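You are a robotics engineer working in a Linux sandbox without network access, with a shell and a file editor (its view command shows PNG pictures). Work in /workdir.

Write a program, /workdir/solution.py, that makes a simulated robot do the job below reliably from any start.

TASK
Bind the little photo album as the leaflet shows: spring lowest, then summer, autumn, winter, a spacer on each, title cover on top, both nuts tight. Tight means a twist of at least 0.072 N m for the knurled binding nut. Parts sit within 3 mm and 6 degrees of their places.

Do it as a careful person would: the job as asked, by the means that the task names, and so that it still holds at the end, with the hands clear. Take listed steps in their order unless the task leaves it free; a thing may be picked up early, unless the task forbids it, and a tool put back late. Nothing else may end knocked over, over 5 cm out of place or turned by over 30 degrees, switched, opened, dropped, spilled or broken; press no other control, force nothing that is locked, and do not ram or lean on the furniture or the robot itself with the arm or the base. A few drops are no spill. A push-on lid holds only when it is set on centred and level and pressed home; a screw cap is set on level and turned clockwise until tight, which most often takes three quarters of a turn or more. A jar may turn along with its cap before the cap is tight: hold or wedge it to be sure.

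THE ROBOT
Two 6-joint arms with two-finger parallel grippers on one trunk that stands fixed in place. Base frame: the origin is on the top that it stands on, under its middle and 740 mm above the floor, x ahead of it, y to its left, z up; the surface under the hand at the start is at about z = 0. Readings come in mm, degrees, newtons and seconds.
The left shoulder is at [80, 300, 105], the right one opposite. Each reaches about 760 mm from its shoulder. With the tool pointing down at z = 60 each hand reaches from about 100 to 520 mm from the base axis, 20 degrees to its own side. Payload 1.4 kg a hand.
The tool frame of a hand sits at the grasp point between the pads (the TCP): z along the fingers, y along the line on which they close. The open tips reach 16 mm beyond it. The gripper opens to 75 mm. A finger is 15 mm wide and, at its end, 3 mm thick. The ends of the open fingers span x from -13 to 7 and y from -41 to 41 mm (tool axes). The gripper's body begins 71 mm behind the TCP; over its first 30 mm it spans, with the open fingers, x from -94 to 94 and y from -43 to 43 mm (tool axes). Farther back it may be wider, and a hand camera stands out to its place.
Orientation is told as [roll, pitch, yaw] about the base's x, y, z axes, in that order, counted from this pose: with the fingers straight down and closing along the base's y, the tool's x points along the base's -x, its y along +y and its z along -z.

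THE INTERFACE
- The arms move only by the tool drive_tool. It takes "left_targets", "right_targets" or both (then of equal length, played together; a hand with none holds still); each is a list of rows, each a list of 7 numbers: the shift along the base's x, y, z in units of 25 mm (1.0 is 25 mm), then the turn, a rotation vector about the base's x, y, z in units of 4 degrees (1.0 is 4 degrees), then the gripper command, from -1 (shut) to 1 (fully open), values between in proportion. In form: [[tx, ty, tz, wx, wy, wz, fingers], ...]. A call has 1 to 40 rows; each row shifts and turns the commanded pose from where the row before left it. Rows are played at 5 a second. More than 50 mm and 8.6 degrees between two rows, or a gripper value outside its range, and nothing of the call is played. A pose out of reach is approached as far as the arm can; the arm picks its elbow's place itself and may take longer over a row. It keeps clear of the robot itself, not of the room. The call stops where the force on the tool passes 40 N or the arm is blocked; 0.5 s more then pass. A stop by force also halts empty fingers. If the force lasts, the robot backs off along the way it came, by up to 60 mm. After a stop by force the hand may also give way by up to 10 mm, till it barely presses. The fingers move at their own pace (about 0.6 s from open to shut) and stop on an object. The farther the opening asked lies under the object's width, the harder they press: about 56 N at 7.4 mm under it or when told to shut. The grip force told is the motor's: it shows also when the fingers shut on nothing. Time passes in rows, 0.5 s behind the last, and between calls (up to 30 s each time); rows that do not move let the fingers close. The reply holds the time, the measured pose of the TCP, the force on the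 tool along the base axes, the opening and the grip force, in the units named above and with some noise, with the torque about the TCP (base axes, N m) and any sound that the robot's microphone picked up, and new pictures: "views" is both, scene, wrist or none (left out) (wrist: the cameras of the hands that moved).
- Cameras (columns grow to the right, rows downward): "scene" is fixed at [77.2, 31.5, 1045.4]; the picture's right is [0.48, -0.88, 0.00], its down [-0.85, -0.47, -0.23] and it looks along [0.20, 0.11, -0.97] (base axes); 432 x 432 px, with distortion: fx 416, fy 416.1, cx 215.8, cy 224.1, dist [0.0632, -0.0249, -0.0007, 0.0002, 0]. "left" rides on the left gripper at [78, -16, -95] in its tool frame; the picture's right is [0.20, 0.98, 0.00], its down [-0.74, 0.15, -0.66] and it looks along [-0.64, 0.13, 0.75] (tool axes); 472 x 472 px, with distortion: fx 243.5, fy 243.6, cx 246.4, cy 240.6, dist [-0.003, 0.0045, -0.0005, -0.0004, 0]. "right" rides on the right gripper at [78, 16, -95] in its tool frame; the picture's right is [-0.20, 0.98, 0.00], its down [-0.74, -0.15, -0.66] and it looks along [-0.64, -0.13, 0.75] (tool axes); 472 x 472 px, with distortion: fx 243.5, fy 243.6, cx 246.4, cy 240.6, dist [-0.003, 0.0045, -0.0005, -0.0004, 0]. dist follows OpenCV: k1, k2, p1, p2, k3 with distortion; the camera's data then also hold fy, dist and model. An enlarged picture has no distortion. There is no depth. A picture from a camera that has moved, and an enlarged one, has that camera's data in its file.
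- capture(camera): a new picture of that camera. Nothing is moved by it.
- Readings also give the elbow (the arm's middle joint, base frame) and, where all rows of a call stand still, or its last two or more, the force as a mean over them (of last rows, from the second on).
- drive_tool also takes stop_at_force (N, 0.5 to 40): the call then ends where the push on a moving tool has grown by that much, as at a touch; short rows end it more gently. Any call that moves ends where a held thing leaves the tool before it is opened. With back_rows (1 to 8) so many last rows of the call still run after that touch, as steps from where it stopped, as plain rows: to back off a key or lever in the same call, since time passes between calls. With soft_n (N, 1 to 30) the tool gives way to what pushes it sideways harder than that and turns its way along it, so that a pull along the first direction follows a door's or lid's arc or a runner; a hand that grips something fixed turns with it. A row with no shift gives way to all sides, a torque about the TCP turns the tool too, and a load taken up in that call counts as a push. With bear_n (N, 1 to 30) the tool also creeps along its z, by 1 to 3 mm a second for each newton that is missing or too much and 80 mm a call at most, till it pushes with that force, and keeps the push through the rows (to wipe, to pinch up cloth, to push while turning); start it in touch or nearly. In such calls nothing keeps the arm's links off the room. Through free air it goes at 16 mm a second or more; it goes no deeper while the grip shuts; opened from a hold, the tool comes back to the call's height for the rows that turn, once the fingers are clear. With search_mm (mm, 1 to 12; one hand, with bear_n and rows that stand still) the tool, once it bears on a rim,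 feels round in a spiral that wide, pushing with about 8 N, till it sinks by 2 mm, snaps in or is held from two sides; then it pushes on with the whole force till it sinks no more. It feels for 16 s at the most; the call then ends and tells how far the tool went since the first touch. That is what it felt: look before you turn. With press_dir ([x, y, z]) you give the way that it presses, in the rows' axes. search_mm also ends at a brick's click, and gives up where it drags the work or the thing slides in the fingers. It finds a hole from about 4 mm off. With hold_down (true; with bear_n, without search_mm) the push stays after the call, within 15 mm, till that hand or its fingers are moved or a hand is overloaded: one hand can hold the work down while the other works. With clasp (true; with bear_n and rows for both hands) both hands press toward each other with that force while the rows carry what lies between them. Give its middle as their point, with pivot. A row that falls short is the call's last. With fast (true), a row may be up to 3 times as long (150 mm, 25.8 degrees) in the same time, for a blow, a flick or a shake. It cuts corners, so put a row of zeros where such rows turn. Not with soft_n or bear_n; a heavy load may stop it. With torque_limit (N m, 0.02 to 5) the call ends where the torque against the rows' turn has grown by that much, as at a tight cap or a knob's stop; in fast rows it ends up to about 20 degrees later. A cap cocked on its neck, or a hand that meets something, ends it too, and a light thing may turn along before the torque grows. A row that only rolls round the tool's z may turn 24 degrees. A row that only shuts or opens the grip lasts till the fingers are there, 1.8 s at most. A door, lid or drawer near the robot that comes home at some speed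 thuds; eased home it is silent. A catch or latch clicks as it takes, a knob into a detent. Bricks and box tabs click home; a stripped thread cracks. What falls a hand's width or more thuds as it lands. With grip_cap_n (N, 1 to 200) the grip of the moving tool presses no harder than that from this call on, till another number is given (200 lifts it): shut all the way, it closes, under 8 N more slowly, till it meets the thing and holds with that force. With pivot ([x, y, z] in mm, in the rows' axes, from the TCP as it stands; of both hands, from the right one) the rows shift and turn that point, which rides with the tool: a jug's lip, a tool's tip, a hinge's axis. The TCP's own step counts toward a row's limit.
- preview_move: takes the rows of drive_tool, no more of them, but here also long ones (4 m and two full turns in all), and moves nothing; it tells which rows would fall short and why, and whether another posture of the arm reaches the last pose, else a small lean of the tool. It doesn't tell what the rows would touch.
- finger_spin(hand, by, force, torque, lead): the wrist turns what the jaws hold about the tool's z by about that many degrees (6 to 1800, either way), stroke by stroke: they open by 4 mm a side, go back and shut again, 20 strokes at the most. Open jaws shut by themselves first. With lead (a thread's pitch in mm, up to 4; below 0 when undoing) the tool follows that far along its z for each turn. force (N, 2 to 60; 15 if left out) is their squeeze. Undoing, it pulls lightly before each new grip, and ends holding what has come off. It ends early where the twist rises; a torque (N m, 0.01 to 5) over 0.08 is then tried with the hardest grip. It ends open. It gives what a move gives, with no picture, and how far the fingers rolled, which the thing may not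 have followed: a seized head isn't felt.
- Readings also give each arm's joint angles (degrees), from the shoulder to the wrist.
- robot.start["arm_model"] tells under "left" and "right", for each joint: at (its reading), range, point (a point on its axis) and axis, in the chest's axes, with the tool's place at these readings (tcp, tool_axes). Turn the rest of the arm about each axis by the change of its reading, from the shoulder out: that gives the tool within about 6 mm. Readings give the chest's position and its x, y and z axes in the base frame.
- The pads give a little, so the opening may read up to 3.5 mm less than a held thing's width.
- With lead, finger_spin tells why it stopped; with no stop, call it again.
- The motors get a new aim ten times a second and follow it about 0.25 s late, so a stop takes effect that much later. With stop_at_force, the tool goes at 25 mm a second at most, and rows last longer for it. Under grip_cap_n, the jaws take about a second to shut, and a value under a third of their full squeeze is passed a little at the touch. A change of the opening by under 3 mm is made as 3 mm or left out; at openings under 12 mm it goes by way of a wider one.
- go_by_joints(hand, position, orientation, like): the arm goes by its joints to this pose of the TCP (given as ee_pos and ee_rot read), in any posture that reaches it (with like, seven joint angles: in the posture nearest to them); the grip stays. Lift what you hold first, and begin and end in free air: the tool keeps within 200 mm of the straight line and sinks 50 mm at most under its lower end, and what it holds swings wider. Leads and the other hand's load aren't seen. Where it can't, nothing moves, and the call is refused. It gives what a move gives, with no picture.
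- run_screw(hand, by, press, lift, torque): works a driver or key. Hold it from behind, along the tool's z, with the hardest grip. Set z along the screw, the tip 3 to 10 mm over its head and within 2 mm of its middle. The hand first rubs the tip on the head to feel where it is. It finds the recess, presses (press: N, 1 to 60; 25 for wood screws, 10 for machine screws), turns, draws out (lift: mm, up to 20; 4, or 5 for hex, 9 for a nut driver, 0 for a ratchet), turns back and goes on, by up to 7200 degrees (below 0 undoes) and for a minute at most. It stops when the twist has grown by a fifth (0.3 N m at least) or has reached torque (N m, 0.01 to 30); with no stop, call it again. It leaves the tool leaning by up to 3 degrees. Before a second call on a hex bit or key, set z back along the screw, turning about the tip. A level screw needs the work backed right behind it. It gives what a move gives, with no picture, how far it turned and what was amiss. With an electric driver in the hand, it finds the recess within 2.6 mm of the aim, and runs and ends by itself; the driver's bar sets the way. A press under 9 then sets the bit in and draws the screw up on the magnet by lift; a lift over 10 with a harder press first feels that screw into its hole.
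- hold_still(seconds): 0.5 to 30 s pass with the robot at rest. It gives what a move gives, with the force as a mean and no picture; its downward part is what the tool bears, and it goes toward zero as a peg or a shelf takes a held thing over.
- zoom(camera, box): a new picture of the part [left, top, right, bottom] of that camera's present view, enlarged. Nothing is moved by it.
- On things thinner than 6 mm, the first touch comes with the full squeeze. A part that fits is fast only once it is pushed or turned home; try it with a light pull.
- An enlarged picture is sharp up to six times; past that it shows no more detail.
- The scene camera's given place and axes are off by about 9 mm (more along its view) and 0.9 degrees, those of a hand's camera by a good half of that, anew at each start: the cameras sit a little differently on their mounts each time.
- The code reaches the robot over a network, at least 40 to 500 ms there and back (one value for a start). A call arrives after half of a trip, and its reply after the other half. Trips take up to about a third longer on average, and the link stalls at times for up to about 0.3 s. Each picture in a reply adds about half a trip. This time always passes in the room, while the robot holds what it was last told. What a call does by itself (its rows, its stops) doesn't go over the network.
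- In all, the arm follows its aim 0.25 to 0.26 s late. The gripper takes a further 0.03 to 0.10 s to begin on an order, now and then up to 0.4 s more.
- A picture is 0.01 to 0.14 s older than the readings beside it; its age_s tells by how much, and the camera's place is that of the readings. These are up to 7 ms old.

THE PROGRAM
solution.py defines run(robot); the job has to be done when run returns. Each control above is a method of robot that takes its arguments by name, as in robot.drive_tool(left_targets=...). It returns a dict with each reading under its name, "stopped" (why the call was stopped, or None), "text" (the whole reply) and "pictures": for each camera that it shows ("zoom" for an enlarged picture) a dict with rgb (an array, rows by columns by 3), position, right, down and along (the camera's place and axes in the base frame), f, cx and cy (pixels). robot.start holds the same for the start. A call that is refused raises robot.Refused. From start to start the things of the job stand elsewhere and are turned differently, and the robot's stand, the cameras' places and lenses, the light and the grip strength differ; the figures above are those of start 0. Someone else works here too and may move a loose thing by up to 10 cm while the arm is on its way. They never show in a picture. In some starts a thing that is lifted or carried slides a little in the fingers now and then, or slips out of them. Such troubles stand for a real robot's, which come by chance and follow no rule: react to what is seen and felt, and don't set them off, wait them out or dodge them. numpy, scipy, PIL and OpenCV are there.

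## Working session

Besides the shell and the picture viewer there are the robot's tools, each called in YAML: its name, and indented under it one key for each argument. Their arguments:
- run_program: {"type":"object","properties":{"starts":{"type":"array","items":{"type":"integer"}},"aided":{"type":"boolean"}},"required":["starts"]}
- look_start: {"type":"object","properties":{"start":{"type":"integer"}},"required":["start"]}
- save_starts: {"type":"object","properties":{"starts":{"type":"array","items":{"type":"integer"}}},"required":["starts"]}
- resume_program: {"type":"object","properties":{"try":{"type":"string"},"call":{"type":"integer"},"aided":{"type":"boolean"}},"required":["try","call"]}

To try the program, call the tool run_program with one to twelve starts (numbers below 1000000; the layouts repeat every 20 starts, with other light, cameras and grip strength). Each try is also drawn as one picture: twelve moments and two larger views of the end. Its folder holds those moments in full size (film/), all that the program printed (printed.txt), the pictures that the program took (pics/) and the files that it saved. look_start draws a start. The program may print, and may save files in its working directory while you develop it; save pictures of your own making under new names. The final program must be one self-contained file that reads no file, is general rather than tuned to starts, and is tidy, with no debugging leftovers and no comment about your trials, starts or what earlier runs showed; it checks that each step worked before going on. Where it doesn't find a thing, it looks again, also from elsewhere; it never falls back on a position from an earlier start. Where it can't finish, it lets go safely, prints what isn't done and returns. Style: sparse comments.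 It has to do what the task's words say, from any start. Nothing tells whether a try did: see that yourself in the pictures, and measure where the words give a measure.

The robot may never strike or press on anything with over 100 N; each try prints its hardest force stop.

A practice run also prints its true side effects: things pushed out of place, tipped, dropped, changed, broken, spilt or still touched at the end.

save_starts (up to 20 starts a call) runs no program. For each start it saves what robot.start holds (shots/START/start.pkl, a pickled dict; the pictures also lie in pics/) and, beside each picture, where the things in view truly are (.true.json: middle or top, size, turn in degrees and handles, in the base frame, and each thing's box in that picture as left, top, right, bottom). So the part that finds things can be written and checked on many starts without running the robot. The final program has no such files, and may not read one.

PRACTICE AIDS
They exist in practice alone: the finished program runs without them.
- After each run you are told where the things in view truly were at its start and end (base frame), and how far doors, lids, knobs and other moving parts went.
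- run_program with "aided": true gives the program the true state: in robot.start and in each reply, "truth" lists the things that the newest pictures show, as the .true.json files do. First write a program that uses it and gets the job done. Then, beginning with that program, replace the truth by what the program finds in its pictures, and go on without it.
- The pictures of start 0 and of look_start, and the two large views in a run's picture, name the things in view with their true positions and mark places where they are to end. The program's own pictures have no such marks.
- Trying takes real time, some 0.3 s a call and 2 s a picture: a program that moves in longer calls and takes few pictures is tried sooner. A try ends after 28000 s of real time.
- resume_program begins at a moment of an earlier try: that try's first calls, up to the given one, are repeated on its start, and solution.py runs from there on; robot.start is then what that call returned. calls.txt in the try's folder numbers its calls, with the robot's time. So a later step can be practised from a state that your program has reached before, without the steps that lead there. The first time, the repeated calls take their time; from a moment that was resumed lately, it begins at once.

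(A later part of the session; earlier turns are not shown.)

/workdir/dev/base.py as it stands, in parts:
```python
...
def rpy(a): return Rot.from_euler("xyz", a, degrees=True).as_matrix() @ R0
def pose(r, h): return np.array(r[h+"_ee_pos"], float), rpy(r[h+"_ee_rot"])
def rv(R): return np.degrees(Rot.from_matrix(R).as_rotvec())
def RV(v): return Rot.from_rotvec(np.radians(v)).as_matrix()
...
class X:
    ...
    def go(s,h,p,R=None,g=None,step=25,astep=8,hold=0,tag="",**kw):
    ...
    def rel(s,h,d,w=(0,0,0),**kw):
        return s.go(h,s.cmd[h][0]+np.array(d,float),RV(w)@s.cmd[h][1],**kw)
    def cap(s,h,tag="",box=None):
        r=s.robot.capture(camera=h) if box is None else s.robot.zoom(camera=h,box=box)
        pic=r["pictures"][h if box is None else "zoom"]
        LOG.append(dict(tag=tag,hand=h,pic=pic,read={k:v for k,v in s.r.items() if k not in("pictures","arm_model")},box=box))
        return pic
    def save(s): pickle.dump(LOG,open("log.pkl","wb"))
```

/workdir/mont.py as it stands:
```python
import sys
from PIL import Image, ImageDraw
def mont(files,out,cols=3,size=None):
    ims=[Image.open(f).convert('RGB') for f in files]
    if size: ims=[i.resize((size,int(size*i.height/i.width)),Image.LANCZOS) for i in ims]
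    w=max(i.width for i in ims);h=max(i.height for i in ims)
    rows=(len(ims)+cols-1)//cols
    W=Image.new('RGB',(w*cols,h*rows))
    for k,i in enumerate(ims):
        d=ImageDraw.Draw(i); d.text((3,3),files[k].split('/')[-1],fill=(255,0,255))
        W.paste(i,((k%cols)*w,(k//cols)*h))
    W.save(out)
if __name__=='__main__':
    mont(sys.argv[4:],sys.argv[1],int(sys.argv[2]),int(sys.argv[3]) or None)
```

```bash
cd /workdir; ls runs/003_start4 runs/003_start4/pics | head -60; head -c 9000 runs/003_start4/printed.txt; python3 mont.py m1.png 4 472 $(ls runs/003_start4/pics/*.png | tail -n +4)
```

```text
runs/003_start4:
calls.txt
film
film.png
log.pkl
pics
printed.txt
solution.py

runs/003_start4/pics:
000_left.json
000_left.png
000_right.json
000_right.png
000_scene.json
000_scene.png
007_left.json
007_left.png
008_left.json
008_left.png
079_left.json
079_left.png
080_zoom.json
080_zoom.png
082_left.json
082_left.png
083_zoom.json
083_zoom.png
085_left.json
085_left.png
086_zoom.json
086_zoom.png
090_right.json
090_right.png
091_zoom.json
091_zoom.png
093_right.json
093_right.png
094_zoom.json
094_zoom.png
097_right.json
097_right.png
098_zoom.json
098_zoom.png
 t2.2 p [251.6 450.5 149.2] rot [ 0.1 -0.1  0. ] err [ 1.6  0.5 -0.8] [ 0.1 -0.1  0. ] F [1.3, 2.0, -0.5] w 75.0 0.0 
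time: 2.2
left_ee_pos: [251.6, 450.5, 149.2]
left_ee_rot: [0.1, -0.1, 0.0]
left_force: [1.3, 2.0, -0.5]
left_torque: [-0.02, -0.03, -0.08]
left_grip_width: 75.0
left_grip_force: 0.0
left_joint angles: [-32.5, 1.6, 0.0, 97.4, 80.7, 90.0, -32.6]
left_elbow: [83.0, 315.0, 368.9]
right_ee_pos: [388.3, -220.4, 119.5]
right_ee_rot: [-0.1, 1.8, 0.0]
right_force: [0.9, -0.1, 0.8]
right_torque: [-0.01, 0.02, 0.01]
right_grip_width: 75.0
right_grip_force: 0.0
right_joint angles: [11.9, 26.1, 0.0, 74.0, 81.6, 89.7, 11.9]
right_elbow: [193.2, -272.0, 341.9]
left joints allow a turn about the tool's z of: [80.0, -160.0]
chest position: [-0.0, -0.0, 104.8]
chest axes: [[1.0, 0.0, 0.0], [0.0, 1.0, 0.0], [0.0, 0.0, 1.0]]
 t5.1 p [300.2 201.3 119.7] rot [ -0.2  -0.1 -89.9] err [-1.8  1.3 -0.3] [-0.1  0.2  0.1] F [-3.4, 2.3, -2.7] w 75.0 0.0 
time: 5.1
left_ee_pos: [300.2, 201.3, 119.7]
left_ee_rot: [-0.2, -0.1, -89.9]
left_force: [-3.4, 2.3, -2.7]
left_torque: [-0.03, 0.06, 0.02]
left_grip_width: 75.0
left_grip_force: 0.0
left_joint angles: [30.6, 1.7, 0.0, 104.1, 74.4, 89.8, -59.3]
left_elbow: [84.0, 286.1, 369.0]
right_ee_pos: [388.3, -220.5, 119.5]
right_ee_rot: [-0.1, 1.8, 0.0]
right_force: [0.3, -0.2, -0.9]
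right_torque: [0.07, 0.01, -0.03]
right_grip_width: 75.0
right_grip_force: 0.1
right_joint angles: [11.9, 26.1, 0.0, 74.0, 81.6, 89.7, 11.9]
right_elbow: [193.2, -272.0, 341.9]
left joints allow a turn about the tool's z of: [50.0, -190.0]
chest position: [-0.0, -0.0, 104.8]
chest axes: [[1.0, 0.0, 0.0], [0.0, 1.0, 0.0], [0.0, 0.0, 1.0]]
zero t5.9 p [300.  201.4 119.8] rot [ -0.3  -0.1 -89.9] err [-2.   1.4 -0.2] [-0.1  0.3  0.1] F [-0.2, 1.8, -0.3] w 75.0 0.0 
zero t6.7 p [300.  201.3 119.8] rot [ -0.3  -0.1 -89.9] err [-2.   1.3 -0.2] [-0.1  0.3  0.1] F [-0.6, 1.7, -0.5] w 75.0 0.0 
zero t7.4 p [300.  201.3 119.8] rot [ -0.3  -0.1 -89.9] err [-2.   1.3 -0.2] [-0.1  0.3  0.1] F [0.6, 0.9, -0.6] w 75.0 0.0 
dict_keys(['stopped', 'text', 'taken', 'truth', 'pictures']) taken
step0+1 t8.3 p [300.7 201.3 119.6] rot [ -0.3  -0.1 -90. ] err [-2.3  1.3 -0.4] [-0.1  0.3 -0. ] F [-1.3, 0.1, -0.4] w 75.0 0.1 
step0+1 t9.1 p [301.4 201.3 119.4] rot [ -0.3  -0.1 -90. ] err [-2.6  1.3 -0.6] [-0.1  0.3 -0. ] F [-1.3, 0.4, -0.3] w 75.0 0.0 
step0+1 t9.9 p [302.5 201.2 119.1] rot [ -0.3   0.  -90.1] err [-2.5  1.2 -0.9] [ 0.   0.3 -0.1] F [-1.4, 1.0, 0.3] w 75.0 0.1 
step0+1 t10.6 p [304.7 200.3 119.7] rot [ -0.1  -0.2 -90.1] err [-1.3  0.3 -0.3] [-0.2  0.1 -0.1] F [1.7, -1.8, 1.6] w 75.0 0.0 
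step0+1 t11.4 p [305.3 200.7 119.3] rot [ -0.2  -0.1 -90.2] err [-1.7  0.7 -0.7] [-0.1  0.2 -0.2] F [-3.5, 1.5, -1.7] w 75.0 0.1 
step0+1 t12.2 p [305.5 200.8 118.8] rot [ -0.3  -0.1 -90.2] err [-2.5  0.8 -1.2] [-0.1  0.3 -0.2] F [-1.5, 1.2, -0.6] w 75.0 0.0 
step0+1 t12.9 p [307.6 200.7 119.6] rot [ -0.1  -0.2 -90.1] err [-1.4  0.7 -0.4] [-0.2  0.1 -0.1] F [-2.5, 0.8, -0.8] w 75.0 0.1 
step0+1 t13.7 p [308.4 200.3 119.3] rot [ -0.1  -0.1 -90.1] err [-1.6  0.3 -0.7] [-0.1  0.1 -0.1] F [-1.2, -0.1, -0.5] w 75.0 0.1 
step0+1 t14.4 p [309.5 200.2 119.1] rot [ -0.1  -0.1 -90.1] err [-1.5  0.2 -0.9] [-0.1  0.1 -0.1] F [-1.3, 0.8, -0.4] w 75.0 0.0 
step0+1 t15.2 p [310.4 200.1 119.1] rot [ -0.1  -0.1 -90.1] err [-1.6  0.1 -0.9] [-0.1  0.1 -0.1] F [-2.1, 1.4, -0.1] w 75.0 0.0 
step0-1 t15.9 p [310.2 199.9 119.2] rot [ -0.1  -0.2 -90.2] err [-0.8 -0.1 -0.8] [-0.2  0.1 -0.2] F [-1.1, 0.3, -0.9] w 75.0 0.1 
step0-1 t16.7 p [309.9 199.4 119.3] rot [ -0.1  -0.2 -90.2] err [-0.1 -0.6 -0.7] [-0.2  0.1 -0.2] F [1.1, -0.1, 0.5] w 75.0 0.2 
step0-1 t17.5 p [309.  199.9 119.1] rot [ -0.2  -0.1 -90.2] err [ 0.  -0.1 -0.9] [-0.1  0.2 -0.2] F [2.2, -0.5, 0.4] w 75.0 0.0 
step0-1 t18.2 p [308.2 199.7 118.6] rot [ -0.2  -0.1 -90.3] err [ 0.2 -0.3 -1.4] [-0.1  0.2 -0.3] F [1.6, -0.7, 0.5] w 75.0 0.2 
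step0-1 t19.0 p [307.9 199.7 119.5] rot [ -0.1  -0.1 -90.2] err [ 0.9 -0.3 -0.5] [-0.1  0.1 -0.2] F [1.1, -0.2, 0.8] w 75.0 0.1 
step0-1 t19.7 p [306.3 200.4 119.1] rot [ -0.2  -0.1 -90.3] err [ 0.3  0.4 -0.9] [-0.1  0.2 -0.3] F [0.8, -0.6, -0.1] w 75.0 0.1 
step0-1 t20.5 p [305.7 200.6 118.3] rot [ -0.3  -0.1 -90.2] err [ 0.7  0.6 -1.7] [-0.1  0.3 -0.2] F [0.0, 0.5, 0.7] w 75.0 0.1 
step0-1 t21.3 p [305.3 200.7 118.7] rot [ -0.2  -0.1 -90.3] err [ 1.3  0.7 -1.3] [-0.1  0.2 -0.3] F [1.2, -0.6, 0.2] w 75.0 0.2 
step0-1 t22.1 p [303.8 200.5 119.2] rot [ -0.1  -0.1 -90.3] err [ 0.8  0.5 -0.8] [-0.1  0.1 -0.3] F [0.9, 0.2, 1.9] w 75.0 0.0 
step0-1 t22.9 p [302.5 200.8 118.7] rot [ -0.3  -0.1 -90.3] err [ 0.5  0.8 -1.3] [-0.1  0.3 -0.3] F [0.0, -0.5, -0.3] w 75.0 0.1 
step1+1 t23.7 p [302.4 200.9 118.7] rot [ -0.3  -0.1 -90.3] err [ 0.4 -0.1 -1.3] [-0.1  0.3 -0.3] F [0.8, -0.7, 0.4] w 75.0 0.0 
step1+1 t24.4 p [302.4 201.2 118.8] rot [ -0.2  -0.1 -90.2] err [ 0.4 -0.8 -1.2] [-0.1  0.2 -0.2] F [0.8, -0.5, 1.1] w 75.0 0.1 
step1+1 t25.2 p [302.5 202.  119.2] rot [ -0.2  -0.1 -90.2] err [ 0.5 -1.  -0.8] [-0.1  0.2 -0.2] F [1.2, -1.1, 0.7] w 75.0 0.0 
step1+1 t25.9 p [302.5 203.  118.6] rot [ -0.2  -0.1 -90.2] err [ 0.5 -1.  -1.4] [-0.1  0.2 -0.2] F [0.5, -0.5, 0.5] w 75.0 0.1 
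step1+1 t26.7 p [302.4 203.8 119.3] rot [ -0.1  -0.1 -90.2] err [ 0.4 -1.2 -0.7] [-0.1  0.1 -0.2] F [1.4, -0.3, -0.1] w 75.0 0.1 
step1+1 t27.4 p [302.4 205.5 119.9] rot [ -0.1  -0.1 -90.1] err [ 0.4 -0.5 -0.1] [-0.1  0.1 -0.1] F [1.3, -1.5, -1.4] w 75.0 0.0 
step1+1 t28.2 p [301.4 205.9 119.1] rot [ -0.1  -0.1 -90.1] err [-0.6 -1.1 -0.9] [-0.1  0.1 -0.1] F [1.2, -0.7, 0.5] w 75.0 0.0 
step1+1 t29.0 p [302. 207. 119.] rot [ -0.2  -0.1 -90.1] err [ 0. -1. -1.] [-0.1  0.2 -0.1] F [0.4, -1.1, -0.5] w 75.0 0.0 
step1+1 t29.7 p [301.8 208.2 119.2] rot [ -0.2  -0.1 -90.2] err [-0.2 -0.8 -0.8] [-0.1  0.2 -0.2] F [1.3, -1.3, 1.1] w 75.0 0.1 
step1+1 t30.5 p [302.1 208.7 119.6] rot [ -0.1  -0.2 -90.2] err [ 0.1 -1.3 -0.4] [-0.2  0.1 -0.2] F [1.0, -1.0, 2.7] w 75.0 0.0 
step1-1 t31.2 p [301.9 208.2 119.6] rot [ -0.1  -0.1 -90.3] err [-0.1 -0.8 -0.4] [-0.1  0.1 -0.3] F [1.0, -0.2, 0.3] w 75.0 0.1 
step1-1 t32.0 p [301.7 208.  119.6] rot [ -0.1  -0.1 -90.3] err [-0.3  0.  -0.4] [-0.1  0.1 -0.3] F [1.5, -0.2, 0.8] w 75.0 0.0 
step1-1 t32.8 p [301.5 207.  119.3] rot [ -0.1  -0.1 -90.3] err [-0.5  0.  -0.7] [-0.1  0.1 -0.3] F [0.0, 0.6, -0.6] w 75.0 0.0 
step1-1 t33.5 p [301.5 207.  119.2] rot [ -0.1  -0.1 -90.3] err [-0.5  1.  -0.8] [-0.1  0.1 -0.3] F [-0.3, 0.9, -0.1] w 75.0 0.2 
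step1-1 t34.3 p [300.9 206.1 119.1] rot [ -0.1  -0.1 -90.3] err [-1.1  1.1 -0.9] [-0.1  0.1 -0.3] F [-1.6, 1.1, -0.5] w 75.0 0.2 
step1-1 t35.0 p [300.8 205.1 119. ] rot [ -0.1  -0.1 -90.3] err [-1.2  1.1 -1. ] [-0.1  0.1 -0.3] F [-0.6, 1.8, -0.7] w 75.0 0.0 
step1-1 t35.8 p [300.1 204.3 119.2] rot [ -0.1  -0.1 -90.3] err [-1.9  1.3 -0.8] [-0.1  0.1 -0.3] F [-0.7, 1.2, -0.5] w 75.0 0.1 
step1-1 t36.6 p [300.7 203.8 118.8] rot [ -0.2  -0.1 -90.3] err [-1.3  1.8 -1.2] [-0.1  0.2 -0.3] F [-0.3, 1.3, -1.5] w 75.0 0.0 
step1-1 t37.3 p [300.9 202.5 118.7] rot [ -0.2  -0.1 -90.3] err [-1.1  1.5 -1.3] [-0.1  0.2 -0.3] F [-2.2, 0.5, -1.5] w 75.0 0.1 
step1-1 t38.1 p [300.3 201.8 118.8] rot [ -0.2  -0.1 -90.3] err [-1.7  1.8 -1.2] [-0.1  0.2 -0.3] F [-0.5, 1.2, -1.0] w 75.0 0.2 
step2+1 t38.9 p [302.1 200.2 120.6] rot [  0.1  -0.3 -90.3] err [ 0.1  0.2 -0.4] [-0.3 -0.1 -0.3] F [1.0, -0.9, 0.8] w 75.0 0.0 
step2+1 t39.6 p [301.9 200.4 121. ] rot [  0.1  -0.2 -90.3] err [-0.1  0.4 -1. ] [-0.2 -0.1 -0.3] F [-0.4, 1.1, -1.7] w 75.0 0.1 
step2+1 t40.4 p [301.8 200.4 121. ] rot [  0.   -0.2 -90.3] err [-0.2  0.4 -2. ] [-0.2  0.  -0.3] F [-0.1, 0.6, -1.1] w 75.0 0.1 
step2+1 t41.1 p [301.9 200.4 121.8] rot [  0.   -0.2 -90.3] err [-0.1  0.4 -2.2] [-0.2  0.  -0.3] F [-0.6, 0.8, -0.8] w 75.0 0.0 
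step2+1 t41.9 p [301.7 200.3 122.6] rot [  0.   -0.2 -90.3] err [-0.3  0.3 -2.4] [-0.2  0.  -0.3] F [-0.7, 1.2, -0.9] w 75.0 0.1 
step2+1 t42.6 p [302.1 200.7 124. ] rot [  0.1  -0.2 -90.3] err [ 0.1  0.7 -2. ] [-0.2 -0.1 -0.3] F [-0.5, 0.5, -0.3] w 75.0 0.1 
step2+1 t43.4 p [302.1 200.4 125.1] rot [  0.1  -0.3 -90.3] err [ 0.1  0.4 -1.9] [-0.3 -0.1 -0.3] F [-0.7, 0.2, -1.5] w 75.0 0.1 
step2+1 t44.2 p [302.  200.4 126.1] rot [  0.1  -0.2 -90.3] err [ 0.   0.4 -1.9] [-0.2 -0.1 -0.3] F [-1.7, -0.2, -0.9] w 75.0 0.0 
step2+1 t44.9 p [302.  200.4 127.2] rot [  0.   -0.2 -90.3] err [ 0.   0.4 -1.8] [-0.2  0.  -0.3] F [0.1, 0.6, -0.3] w 75.0 0.0 
step2+1 t45.7 p [301.9 200.3 128.3] rot [  0.   -0.2 -90.3] err [-0.1  0.3 -1.7] [-0.2  0.  -0.3] F [-0.8, 0.9, 0.1] w 75.0 0.0 
step2-1 t46.4 p [302.  200.1 128.3] rot [  0.1  -0.3 -90.3] err [ 0.   0.1 -0.7] [-0.3 -0.1 -0.3] F [0.3, 0.7, 0.1] w 75.0 0.1 
step2-1 t47.2 p [302.2 200.  128.2] rot [  0.1  -0.3 -90.3] err [0.2 0.  0.2] [-0.3 -0.1 -0.3] F [-0.6, 0.7, 0.9] w 75.0 0.1 
step2-1 t48.0 p [302.4 199.9 127.7] rot [  0.2  -0.3 -90.3] err [ 0.4 -0.1  0.7] [-0.3 -0.2 -0.3] F [1.0, 0.7, 1.0] w 75.0 0.0 
step2-1 t48.7 p [302.5 199.9 127
```

View /workdir/m1.png

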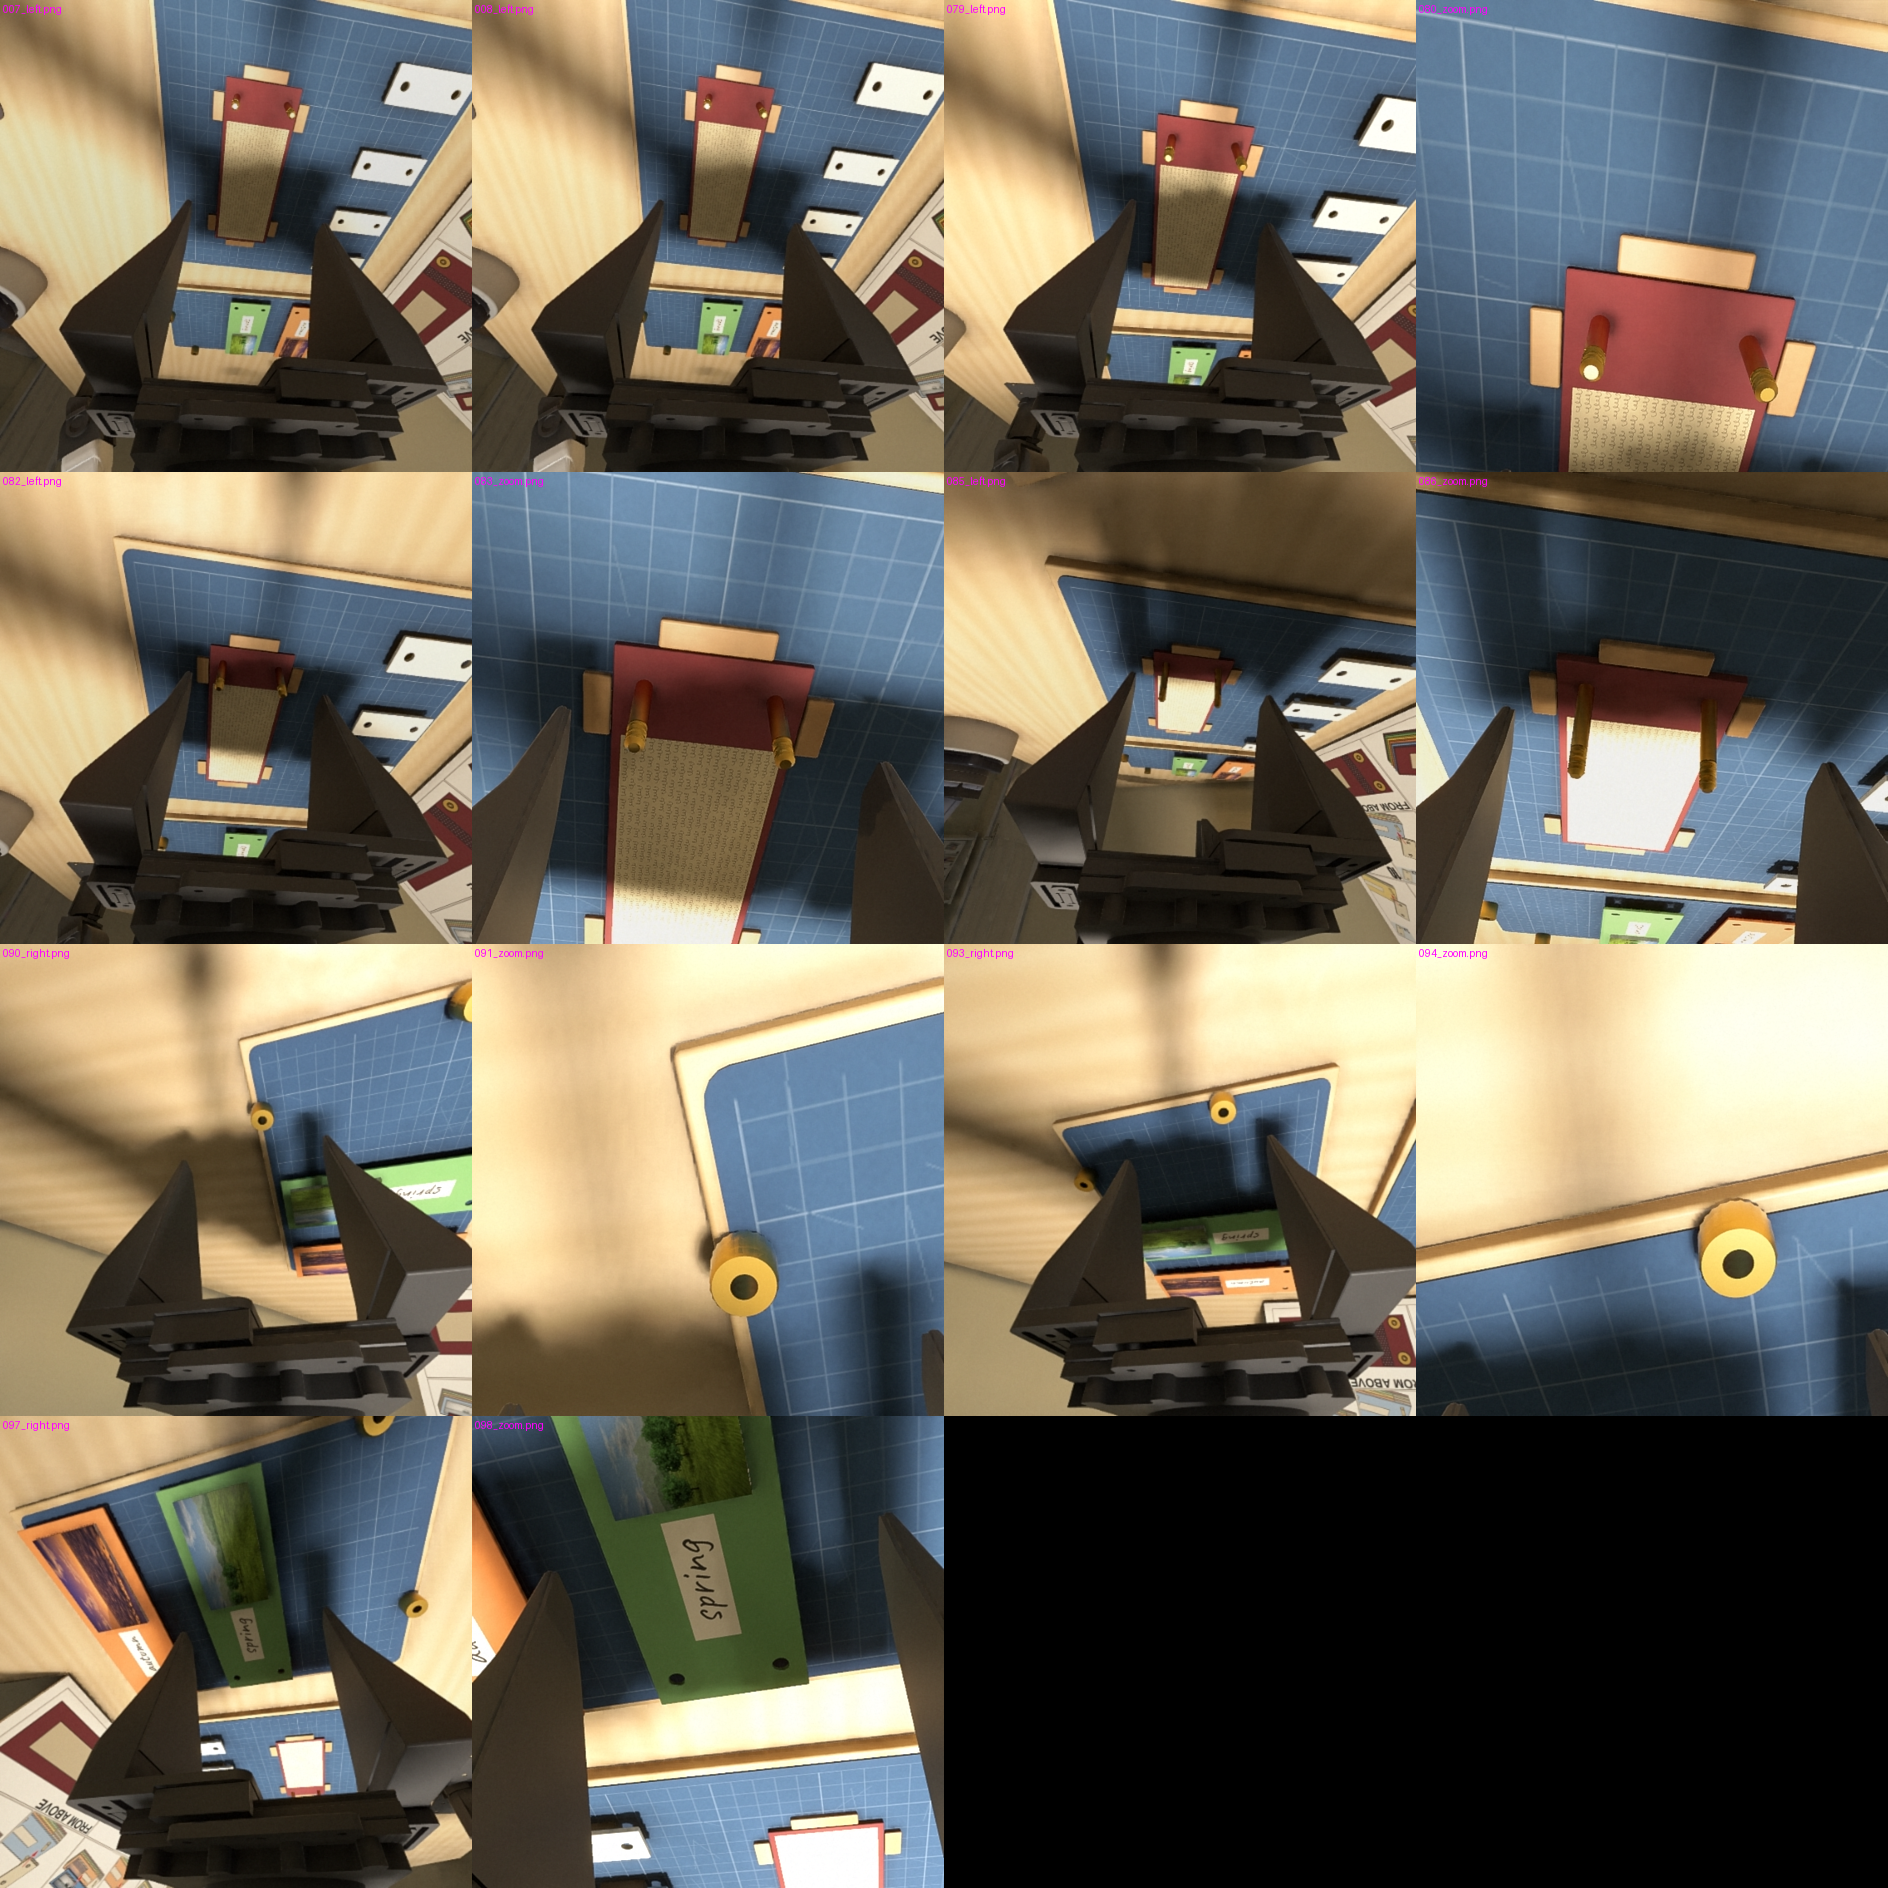

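```bash
cd /workdir/dev; cat > kin.py <<'EOF'
class Kin:
    def __init__(s, start, h):
        m = start["arm_model"][h]
        use = [i for i, a in enumerate(m["axis"]) if np.linalg.norm(a) > 0.5]
        s.use = use
        A = np.array(start["chest axes"], float).T
        c = np.array(start["chest position"], float)
        s.q0 = np.array(m["at"], float)[use]
        s.lim = np.array(m["range"], float)[use]
        s.pt = np.array(m["point"], float)[use] @ A.T + c
        s.ax = np.array(m["axis"], float)[use] @ A.T
        s.ax /= np.linalg.norm(s.ax, axis=1)[:, None]
        s.p0 = A @ np.array(m["tcp"], float) + c
        s.R0 = A @ np.array(m["tool_axes"], float).T
    def fk(s, q):
        R, t = np.eye(3), np.zeros(3)
        pts, axs = [], []
        for i in range(6):
            pts.append(R @ s.pt[i] + t); axs.append(R @ s.ax[i])
            Q = RV(s.ax[i] * (q[i] - s.q0[i]))
            t = t + R @ (s.pt[i] - Q @ s.pt[i]); R = R @ Q
        return R @ s.p0 + t, R @ s.R0, np.array(pts), np.array(axs)
    def ik(s, p, R, q=None):
        if q is None:
            az = np.degrees(np.arctan2(p[1] - s.pt[0][1], p[0] - s.pt[0][0]))
            yaw = np.degrees(np.arctan2(-R[0, 1], R[1, 1]))
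            sg = s.ax[0][2]
            q = np.array([az * sg, 30, 85, 65, 90, -sg * ((yaw - az + 180) % 360 - 180)], float)
        q = np.array(q, float)
        for _ in range(40):
            pp, RR, pts, axs = s.fk(q)
            e = np.r_[p - pp, 200 * np.radians(rv(R @ RR.T))]
            if np.linalg.norm(e) < 0.05: return q, min((q - s.lim[:, 0]).min(), (s.lim[:, 1] - q).min())
            J = np.r_[np.cross(axs, pp - pts).T, 200 * axs.T]
            d = np.degrees(np.linalg.solve(J.T @ J + 25 * np.eye(6), J.T @ e))
            q += d * min(1, 20 / np.abs(d).max())
        return q, -99
EOF
cat > t.py <<'EOF'
exec(open('base.py').read()); exec(open('kin.py').read())
d=pickle.load(open('../shots/4/start.pkl','rb'))
for h in("left","right"):
    K=Kin(d,h); print(pose(d,h)[0],K.fk(K.q0)[0],np.abs(pose(d,h)[1]-K.R0).max())
K=Kin(d,'left')
print(K.fk(np.array([30.6, 1.7, 104.1, 74.4, 89.8, -59.3]))[0],K.ik(np.array([300.2, 201.3, 119.7]),rpy([ -0.2,-0.1,-89.9])))
for h in("left","right"):
    K=Kin(d,h)
    for y in (247,176,-36,-107):
        for yaw in(-90,90):
            out=[]
            for lean in(-40,-30,-20,-10,0,10,20,30,40):
                m=min(K.ik(np.array([302,y,z]),RV([lean,0,0])@rpy([0,0,yaw]))[1] for z in (30,80))
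                out.append(int(m))
            print(h,y,yaw,out)
EOF
python3 t.py
```

```text
[188.7 629.1 110.5] [188.8 629.  110.1] 0.0008453283658983088
[ 388.2 -220.2  119.5] [ 388.1 -220.3  119.1] 0.0008
[299.79 201.48 119.32] (array([ 30.59,   1.72, 103.99,  74.41,  89.81, -59.31]), np.float64(13.586974726582056))
left 247 -90 [21, 23, 24, 24, 22, 20, 17, 13, 9]
left 247 90 [23, 24, 24, 24, 22, 18, 11, 2, -6]
left 176 -90 [34, 33, 30, 26, 22, 17, 12, 6, 0]
left 176 90 [33, 27, 21, 15, 9, 3, -3, -10, -18]
left -36 -90 [58, 45, 33, 20, 6, -10, -99, -99, -99]
left -36 90 [-18, -17, -18, -19, -22, -25, -29, -33, -99]
left -107 -90 [57, 42, 26, 6, -99, -99, -99, -99, -99]
left -107 90 [-27, -25, -25, -26, -28, -30, -99, -99, -99]
right 247 -90 [-99, -99, -99, -99, -99, -99, -35, -35, -37]
right 247 90 [-99, -99, -99, -99, -99, -99, -99, -99, 35]
right 176 -90 [-99, -99, -99, -99, -99, -31, -30, -31, -33]
right 176 90 [-99, -99, -99, -99, -99, -99, -99, 33, 52]
right -36 -90 [-33, -27, -22, -18, -14, -10, -8, -6, -5]
right -36 90 [-32, -16, -4, 6, 16, 25, 35, 44, 50]
right -107 -90 [-27, -20, -14, -8, -3, 1, 5, 9, 12]
right -107 90 [-10, -2, 5, 13, 20, 27, 34, 40, 44]
```

```bash
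cd /workdir/dev; cat > e2.py <<'EOF'
def run(robot):
    x=X(robot); rng=np.random.default_rng(1)
    yc=[t for t in robot.start["truth"] if t["name"]=="back cover"][0]["centre"][1]
    for h,sg in(("left",-1),("right",1)):
        K=Kin(robot.start,h)
        home=x.cmd[h]
        x.go(h,home[0]+[0,0,40])
        n=0
        while n<24:
            p=np.array([rng.uniform(250,400),yc+rng.uniform(-40,100),rng.uniform(80,190)])
            R=RV([sg*rng.uniform(-10,30),rng.uniform(-12,12),0])@rpy([0,0,sg*rng.uniform(0,120) if n%2 else sg*90])
            if K.ik(p,R)[1]<8: continue
            x.go(h,p,R,hold=1); x.cap(h,"rand"); n+=1
        R=RV([sg*15,0,0])@rpy([0,0,sg*90]); p=np.array([302,yc+50,80.])
        x.go(h,p+[0,0,30],R); x.go(h,p,R); x.cap(h,"step")
        for d in ([3,0,0],[3,0,0],[-3,0,0],[-3,0,0],[-3,0,0],[3,0,0],[0,3,0],[0,3,0],[0,10,0],[0,-3,0],[0,-3,0],[0,-10,0],[0,0,3],[0,0,3],[0,0,-3],[0,0,-3],[0,0,-3]):
            x.rel(h,d); x.cap(h,"step")
        x.go(h,[302,yc+63,80.],RV([sg*30,0,0])@rpy([0,0,sg*90]))
        x.cap(h,"posts"); x.cap(h,"posts",box=[190,150,310,270])
        x.go(h,[302,yc+63,130.]); x.go(h,home[0]+[0,0,40],home[1])
    # the fingers seen from the other hand
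    x.go("left",[330,60,150],rpy([0,0,0]))
    x.go("right",[330,-70,130],RV([35,0,0])@rpy([0,0,90]))
    x.cap("right","fing"); x.cap("right","fing",box=[150,150,350,350])
    x.go("left",[330,60,150],rpy([0,0,-90]),g=-1)
    x.cap("right","fing"); x.cap("right","fing",box=[150,150,350,350])
    x.go("left",[330,60,150],rpy([0,0,-90]),g=0)
    x.cap("right","fing"); x.cap("right","fing",box=[150,150,350,350])
    x.save()
EOF
cat base.py kin.py e2.py > ../solution.py
```

```text
(no output)
```

run_program:
  starts: [5]
  aided: true

```text
start 5: the program ran to its end; ended at 205 s after 192 calls; force stops 0; side effects: none; picture: runs/004_start5/film.png
truly, at the start (base frame, mm): green album page middle [342.0, -344.0, 20.0], turned -90.0 degrees; spacer strip middle [417.0, -12.0, 19.0], turned -90.0 degrees; yellow album page middle [450.0, 185.0, 20.0], turned -93.0 degrees; spacer strip middle [417.0, -70.0, 19.0], turned -90.0 degrees; orange album page middle [429.0, -344.0, 20.0], turned -90.0 degrees; spacer strip middle [417.0, -128.0, 19.0], turned -90.0 degrees; blue album page middle [363.0, 190.0, 20.0], turned -93.0 degrees; spacer strip middle [417.0, -186.0, 19.0], turned -90.0 degrees; title cover middle [277.0, 195.0, 19.0], turned -93.0 degrees; knurled binding nut middle [209.0, -393.0, 6.0], turned 87.0 degrees; blue craft board middle [363.0, 190.0, 9.0], turned -93.0 degrees; blue craft board middle [342.0, -344.0, 9.0], turned -90.0 degrees; blue craft board middle [342.0, -99.0, 9.0], turned -90.0 degrees; back cover middle [302.0, -99.0, 26.0], turned -90.0 degrees; leaflet middle [607.0, -99.0, 133.0], turned -90.0 degrees
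truly, at the end (base frame, mm): green album page middle [342.0, -344.0, 20.0], turned -90.0 degrees; spacer strip middle [417.0, -12.0, 19.0], turned -90.0 degrees; yellow album page middle [450.0, 185.0, 20.0], turned -93.0 degrees; spacer strip middle [417.0, -70.0, 19.0], turned -90.0 degrees; orange album page middle [429.0, -344.0, 20.0], turned -90.0 degrees; spacer strip middle [417.0, -128.0, 19.0], turned -90.0 degrees; blue album page middle [363.0, 190.0, 20.0], turned -93.0 degrees; spacer strip middle [417.0, -186.0, 19.0], turned -90.0 degrees; title cover middle [277.0, 195.0, 19.0], turned -93.0 degrees; knurled binding nut middle [245.0, -438.0, 6.0], turned 2.0 degrees; knurled binding nut middle [209.0, -393.0, 6.0], turned 87.0 degrees; back cover middle [302.0, -99.0, 26.0], turned -90.0 degrees; blue craft board middle [342.0, -99.0, 9.0], turned -90.0 degrees; blue craft board middle [363.0, 190.0, 9.0], turned -93.0 degrees; leaflet middle [607.0, -99.0, 133.0], turned -90.0 degrees; blue craft board middle [342.0, -344.0, 9.0], turned -90.0 degrees
2 -15.   90.3] err [ -2.6  -0.5 -14.9] [-0.    0.19  0.35] F [1.0, -0.3, -0.9] w 74.9 0.1 
 t173.8 p [297.2 -50.1  64.9] rot [  0.2 -15.   90.3] err [ -4.8  -1.1 -15.1] [-0.    0.19  0.35] F [-2.7, -2.3, -1.2] w 74.9 0.1 
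 t175.1 p [298.7 -47.8  66.2] rot [  0.  -15.3  90.3] err [ -3.3  -1.8 -13.8] [0.3 0.  0.3] F [-0.8, -1.1, -1.2] w 74.9 0.1 
 t176.4 p [299.3 -44.   66.6] rot [ -0.1 -15.4  90.4] err [ -2.7  -1.  -13.4] [ 0.4  -0.1   0.37] F [-1.6, -2.6, -1.2] w 74.9 0.0 
 t177.7 p [298.5 -33.8  65.9] rot [  0.  -15.5  90.4] err [ -3.5  -0.8 -14.1] [0.5 0.  0.4] F [-2.9, -3.5, -1.3] w 74.9 0.1 
 t178.9 p [299.6 -34.8  65.6] rot [  0.  -15.6  90.2] err [ -2.4   1.2 -14.4] [0.6 0.  0.2] F [0.4, 0.1, -0.3] w 74.9 0.0 
 t180.2 p [298.5 -37.4  64.5] rot [  0.2 -15.3  90.3] err [ -3.5   1.6 -15.5] [0.3  0.19 0.35] F [1.6, 2.1, -0.3] w 74.9 0.1 
 t181.6 p [299.4 -48.8  64.7] rot [  0.1 -15.1  90.3] err [ -2.6   0.2 -15.3] [0.1  0.1  0.33] F [2.1, 1.2, 0.2] w 74.9 0.1 
 t182.8 p [297.9 -50.4  64.7] rot [  0.3 -14.8  90.2] err [ -4.1  -1.4 -18.3] [-0.2   0.29  0.28] F [0.5, 0.0, -0.6] w 74.9 0.0 
 t184.1 p [297.8 -50.1  67.6] rot [  0.3 -14.9  90.2] err [ -4.2  -1.1 -18.4] [-0.1   0.29  0.28] F [-0.1, 0.6, -0.8] w 74.9 0.1 
 t185.4 p [298.1 -50.1  67.4] rot [  0.2 -14.9  90.2] err [ -3.9  -1.1 -15.6] [-0.1   0.19  0.25] F [0.9, 1.0, 0.5] w 74.9 0.0 
 t186.7 p [298.3 -49.1  65.8] rot [  0.  -15.2  90.3] err [ -3.7  -0.1 -14.2] [0.2 0.  0.3] F [1.8, 3.0, 0.4] w 74.9 0.0 
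 t188.0 p [298.4 -49.3  63.5] rot [  0.  -15.2  90.3] err [ -3.6  -0.3 -13.5] [0.2 0.  0.3] F [0.6, 1.0, 0.3] w 74.9 0.1 
 t189.5 p [298.9 -36.2  65.6] rot [  0.  -29.7  90. ] err [ -3.1  -0.2 -14.4] [-0.3 -0.   0. ] F [-1.5, 0.1, 0.2] w 74.9 0.1 
 t191.3 p [298.3 -36.9 112.5] rot [  0.1 -30.   90.1] err [ -3.7  -0.9 -17.5] [-0.    0.09  0.15] F [-1.2, -0.3, -1.8] w 74.9 0.1 
 t194.5 p [ 395.1 -294.2  145.7] rot [0.4 1.6 0.8] err [ -2.4   2.4 -12.6] [ 0.2  -0.5   0.79] F [-5.9, -0.7, -3.5] w 74.9 0.0 
 t196.7 p [343.4  76.3 151.2] rot [-2.1 -1.8  0.1] err [13.4 16.3  1.2] [-2.1  -1.8   0.07] F [-0.4, 0.9, -0.5] w 74.9 0.3 
 t199.8 p [328.9 -70.1 115.9] rot [  0.3 -35.2  89.6] err [ -1.1  -0.1 -14.1] [ 0.2   0.24 -0.23] F [-2.0, -2.5, -0.8] w 74.9 0.1 
 t202.0 p [343.2  76.7 149. ] rot [ -0.9  -3.  -26. ] err [13.2 16.7 -1. ] [-3.18 -0.87 63.96] F [2.4, -2.0, 0.7] w 0.0 37.8 
 t203.8 p [341.7  76.5 147.6] rot [ -0.9  -2.7 -26.1] err [11.7 16.5 -2.4] [-2.92 -0.7  63.87] F [0.9, -0.3, 0.1] w 38.1 0.0
```

```bash
cd /workdir; cut -c1-150 runs/004_start5/printed.txt | sed -n '1,4p;18,30p;44,62p'; cat > dev/show.py <<'EOF'
import pickle,sys,cv2,numpy as np
L=pickle.load(open(sys.argv[1],'rb')); idx=eval(sys.argv[2]); cols=int(sys.argv[3]); sz=int(sys.argv[4]) if len(sys.argv)>4 else 472
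ims=[]
for i in idx:
    im=cv2.resize(L[i]['pic']['rgb'][...,::-1].copy(),(sz,sz),interpolation=cv2.INTER_AREA); cv2.putText(im,f"{i} {L[i]['tag']}",(3,14),0,0.5,(255,0,255),1); ims.append(im)
while len(ims)%cols: ims.append(ims[0]*0)
cv2.imwrite('/workdir/m1.png',np.vstack([np.hstack(ims[i:i+cols]) for i in range(0,len(ims),cols)]))
print(len(L))
EOF
python3 dev/show.py runs/004_start5/log.pkl "[0,1,42,43,44,45,86,87,88,89,90,93]" 4 400
```

```text
 t1.1 p [396.  219.6 145.1] rot [-0.4 -0.9  0.1] err [ 8.9 -1.2 -2.1] [-0.5 -2.4  0. ] F [-6.2, 1.1, -4.8] w 74.9 0.0 
 t4.4 p [328.   -4.8  99.1] rot [  5.2 -27.8 -91. ] err [1.23 1.14 3.24] [ 0.11 -0.26  0.36] F [-0.9, 1.7, -0.4] w 74.9 0.2 
 t6.3 p [312.6 -21.9 124.7] rot [ 11.6 -12.1 -91.7] err [-0.9   1.22 -0.31] [-0.28  0.   -0.07] F [-0.8, 1.8, -0.6] w 74.9 0.1 
 t8.4 p [292.7 -71.7 187.9] rot [ -5.1 -28.7 -89.2] err [ 0.64 -0.63  0.02] [-0.27 -0.7  -0.32] F [-1.8, 0.9, -1.5] w 74.9 0.0 
 t48.6 p [350.9 -59.6  98.8] rot [  8.8 -27.5 -91.9] err [-0.3  -0.48  1.36] [0.48 0.18 0.25] F [1.8, -1.8, 0.2] w 74.9 0.0 
 t51.9 p [367.7 -45.9 176.8] rot [-24.7 -17.5 -10.8] err [-1.78 -0.92  3.85] [-0.05 -0.17 -0.45] F [-2.1, 1.4, -1.2] w 74.9 0.1 
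 t55.4 p [380.6 -96.   87.2] rot [ 10.9 -23.  -91.9] err [-2.08 -1.33  4.84] [-0.08  0.2   0.27] F [-4.7, 5.5, -2.1] w 74.9 0.0 
 t58.1 p [253.7 -27.2 167.5] rot [ -7.9 -25.5 -81.4] err [-1.11 -1.24  0.95] [ 0.34  0.17 -0.1 ] F [-1.2, 2.0, -1.8] w 74.9 0.1 
 t60.6 p [ 271.7 -136.8   90.9] rot [ -4.  -28.4 -88.9] err [-2.86 -1.14  3.69] [0.16 0.16 0.04] F [-3.6, 7.7, -2.0] w 74.9 0.0 
 t62.9 p [313.7 -23.1  90.7] rot [ -3.1  -5.1 -74.7] err [-5.01 -1.35  4.55] [-0.32  0.16 -0.4 ] F [2.5, -3.1, 0.9] w 74.9 0.1 
 t65.0 p [247.8 -89.7  87.4] rot [ 10.4 -15.  -91. ] err [-2.61 -1.92  0.97] [0.52 0.72 0.32] F [-0.5, 0.7, -1.3] w 74.9 0.0 
 t67.2 p [317.2 -63.  104.3] rot [  12.2  -17.6 -111.3] err [-4.66  0.24  0.85] [0.49 0.12 0.12] F [0.9, -0.9, 0.4] w 74.9 0.0 
 t68.9 p [300.3 -49.6 114. ] rot [  0.1 -15.  -90.5] err [-1.7 -0.6  4. ] [-0.   -0.1  -0.47] F [-4.4, 5.7, -2.2] w 74.9 0.1 
 t70.1 p [300.2 -50.7  85.1] rot [  0.1 -14.8 -90.4] err [-1.8 -1.7  5.1] [ 0.2  -0.1  -0.37] F [0.6, -1.8, 1.9] w 74.9 0.0 
 t71.3 p [301.3 -50.5  84.7] rot [  0.1 -14.8 -90.3] err [-3.7 -1.5  4.7] [ 0.2  -0.1  -0.27] F [-2.2, 1.9, -0.8] w 74.9 0.0 
 t72.7 p [305.1 -49.9  84.6] rot [  0.2 -14.9 -90.2] err [-2.9 -0.9  4.6] [ 0.1  -0.19 -0.15] F [-2.6, 2.0, -0.4] w 74.9 0.1 
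 t73.9 p [304.  -50.7  84.1] rot [  0.2 -14.9 -90.3] err [-1.  -1.7  4.1] [ 0.1  -0.19 -0.25] F [0.2, -1.1, 0.1] w 74.9 0.0 
 t92.2 p [300.7 -50.7  83.2] rot [  0.1 -15.  -90.3] err [-1.3 -1.7  6.2] [-0.   -0.1  -0.27] F [-0.1, -0.4, 1.5] w 74.9 0.0 
 t93.7 p [300.2 -37.6  83.1] rot [ -0.4 -29.4 -89.7] err [-1.8 -1.6  3.1] [0.6  0.35 0.1 ] F [4.6, -5.0, 1.4] w 74.9 0.2 
 t95.5 p [299.7 -37.4 130. ] rot [ -0.5 -29.2 -89.8] err [-2.3 -1.4  0. ] [ 0.8   0.44 -0.05] F [-1.0, 0.5, -3.1] w 74.9 0.0 
 t98.7 p [393.1 216.  147. ] rot [-0.8 -0.9 -0.1] err [ 6.  -4.8 -0.2] [-0.9 -2.4 -0.2] F [-7.2, 0.8, -3.7] w 74.9 0.0 
 t99.8 p [ 396.8 -296.   144.6] rot [0.2 1.5 0.1] err [ -0.7   0.6 -13.7] [ 0.  -0.6  0.1] F [5.9, -0.6, 2.2] w 74.9 0.1 
 t103.2 p [326.6 -96.8  84.6] rot [-2.8 -9.5 89.9] err [ -0.67  -0.32 -14.58] [ 0.1   0.19 -0.31] F [0.7, 0.6, 0.4] w 74.9 0.2 
 t105.1 p [342.2 -69.1  68.9] rot [-14.7 -20.9 102. ] err [ -1.26   0.12 -15.17] [-0.21  0.32  0.01] F [-0.8, 0.1, -0.3] w 74.9 0.0 
 t106.9 p [314.6 -51.9 107.8] rot [ -7.3 -17.2  91.4] err [ -1.31  -1.43 -14.13] [0.22 0.03 0.31] F [-0.4, -1.9, -0.1] w 74.9 0.1 
 t109.2 p [319.6 -83.7 133.9] rot [-7.9 -5.6 58.1] err [ -1.98   1.28 -13.63] [ 0.44 -0.07  0.56] F [-0.6, -1.5, -1.5] w 74.9 0.0 
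 t111.5 p [391.4 -49.1  97.3] rot [ -7.  -18.7  91.2] err [ -2.86  -0.57 -13.36] [0.29 0.05 0.07] F [-4.6, -3.2, -2.2] w 74.9 0.0 
 t114.8 p [295.4 -66.1  93.5] rot [ 5.5 -1.3 19.1] err [ -0.85   1.01 -15.18] [-0.03 -0.25  0.2 ] F [-1.1, -1.6, -2.2] w 74.9 0.2 
 t118.1 p [289.3 -79.6 117.6] rot [  3.6 -22.1  89.2] err [ -2.13   0.54 -14.4 ] [ 0.11 -0.01 -0.1 ] F [0.8, 0.2, 0.5] w 74.9 0.1 
 t120.4 p [330.6 -58.   82.1] rot [ 13.2 -13.9  49.6] err [ -2.8    0.69 -12.38] [ 0.4  -0.19  0.4 ] F [1.3, 2.1, 0.5] w 74.9 0.1 
 t122.9 p [272.4 -33.2 100.2] rot [ 1.3 -4.9 89.6] err [ -1.19  -0.21 -14.18] [ 0.45  0.01 -0.35] F [0.4, 0.4, 0.4] w 74.9 0.0 
 t126.0 p [ 385.4 -138.7   82.8] rot [ 14.1 -12.8  33.2] err [ -3.49   0.01 -15.05] [-0.06 -0.25  0.21] F [-3.2, -0.7, -0.5] w 74.9 0.0 
 t128.8 p [367.7 -16.5 164.1] rot [-10.  -26.2  92.1] err [ -2.73  -1.85 -15.54] [ 0.17  0.35 -0.14] F [-4.7, -2.5, -3.1] w 74.9 0.0 
 t131.4 p [293.  -29.1  68.2] rot [-5.5  0.2 63.8] err [ -0.31   0.6  -14.02] [ 0.79 -0.31  0.01] F [-3.6, -4.8, -1.2] w 74.9 0.0 
 t133.7 p [301.7 -14.6  86.4] rot [  6.9 -12.5  89.2] err [ -2.76   0.83 -16.42] [ 0.06  0.12 -0.03] F [2.4, 4.1, 1.0] w 74.9 0.0 
 t136.0 p [384.8 -18.1  81.2] rot [ 17.3 -14.2  48.8] err [ -4.64  -1.39 -13.71] [ 0.22 -0.26  0.32] F [-2.1, -0.9, -0.3] w 74.9 0.0 
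94
```

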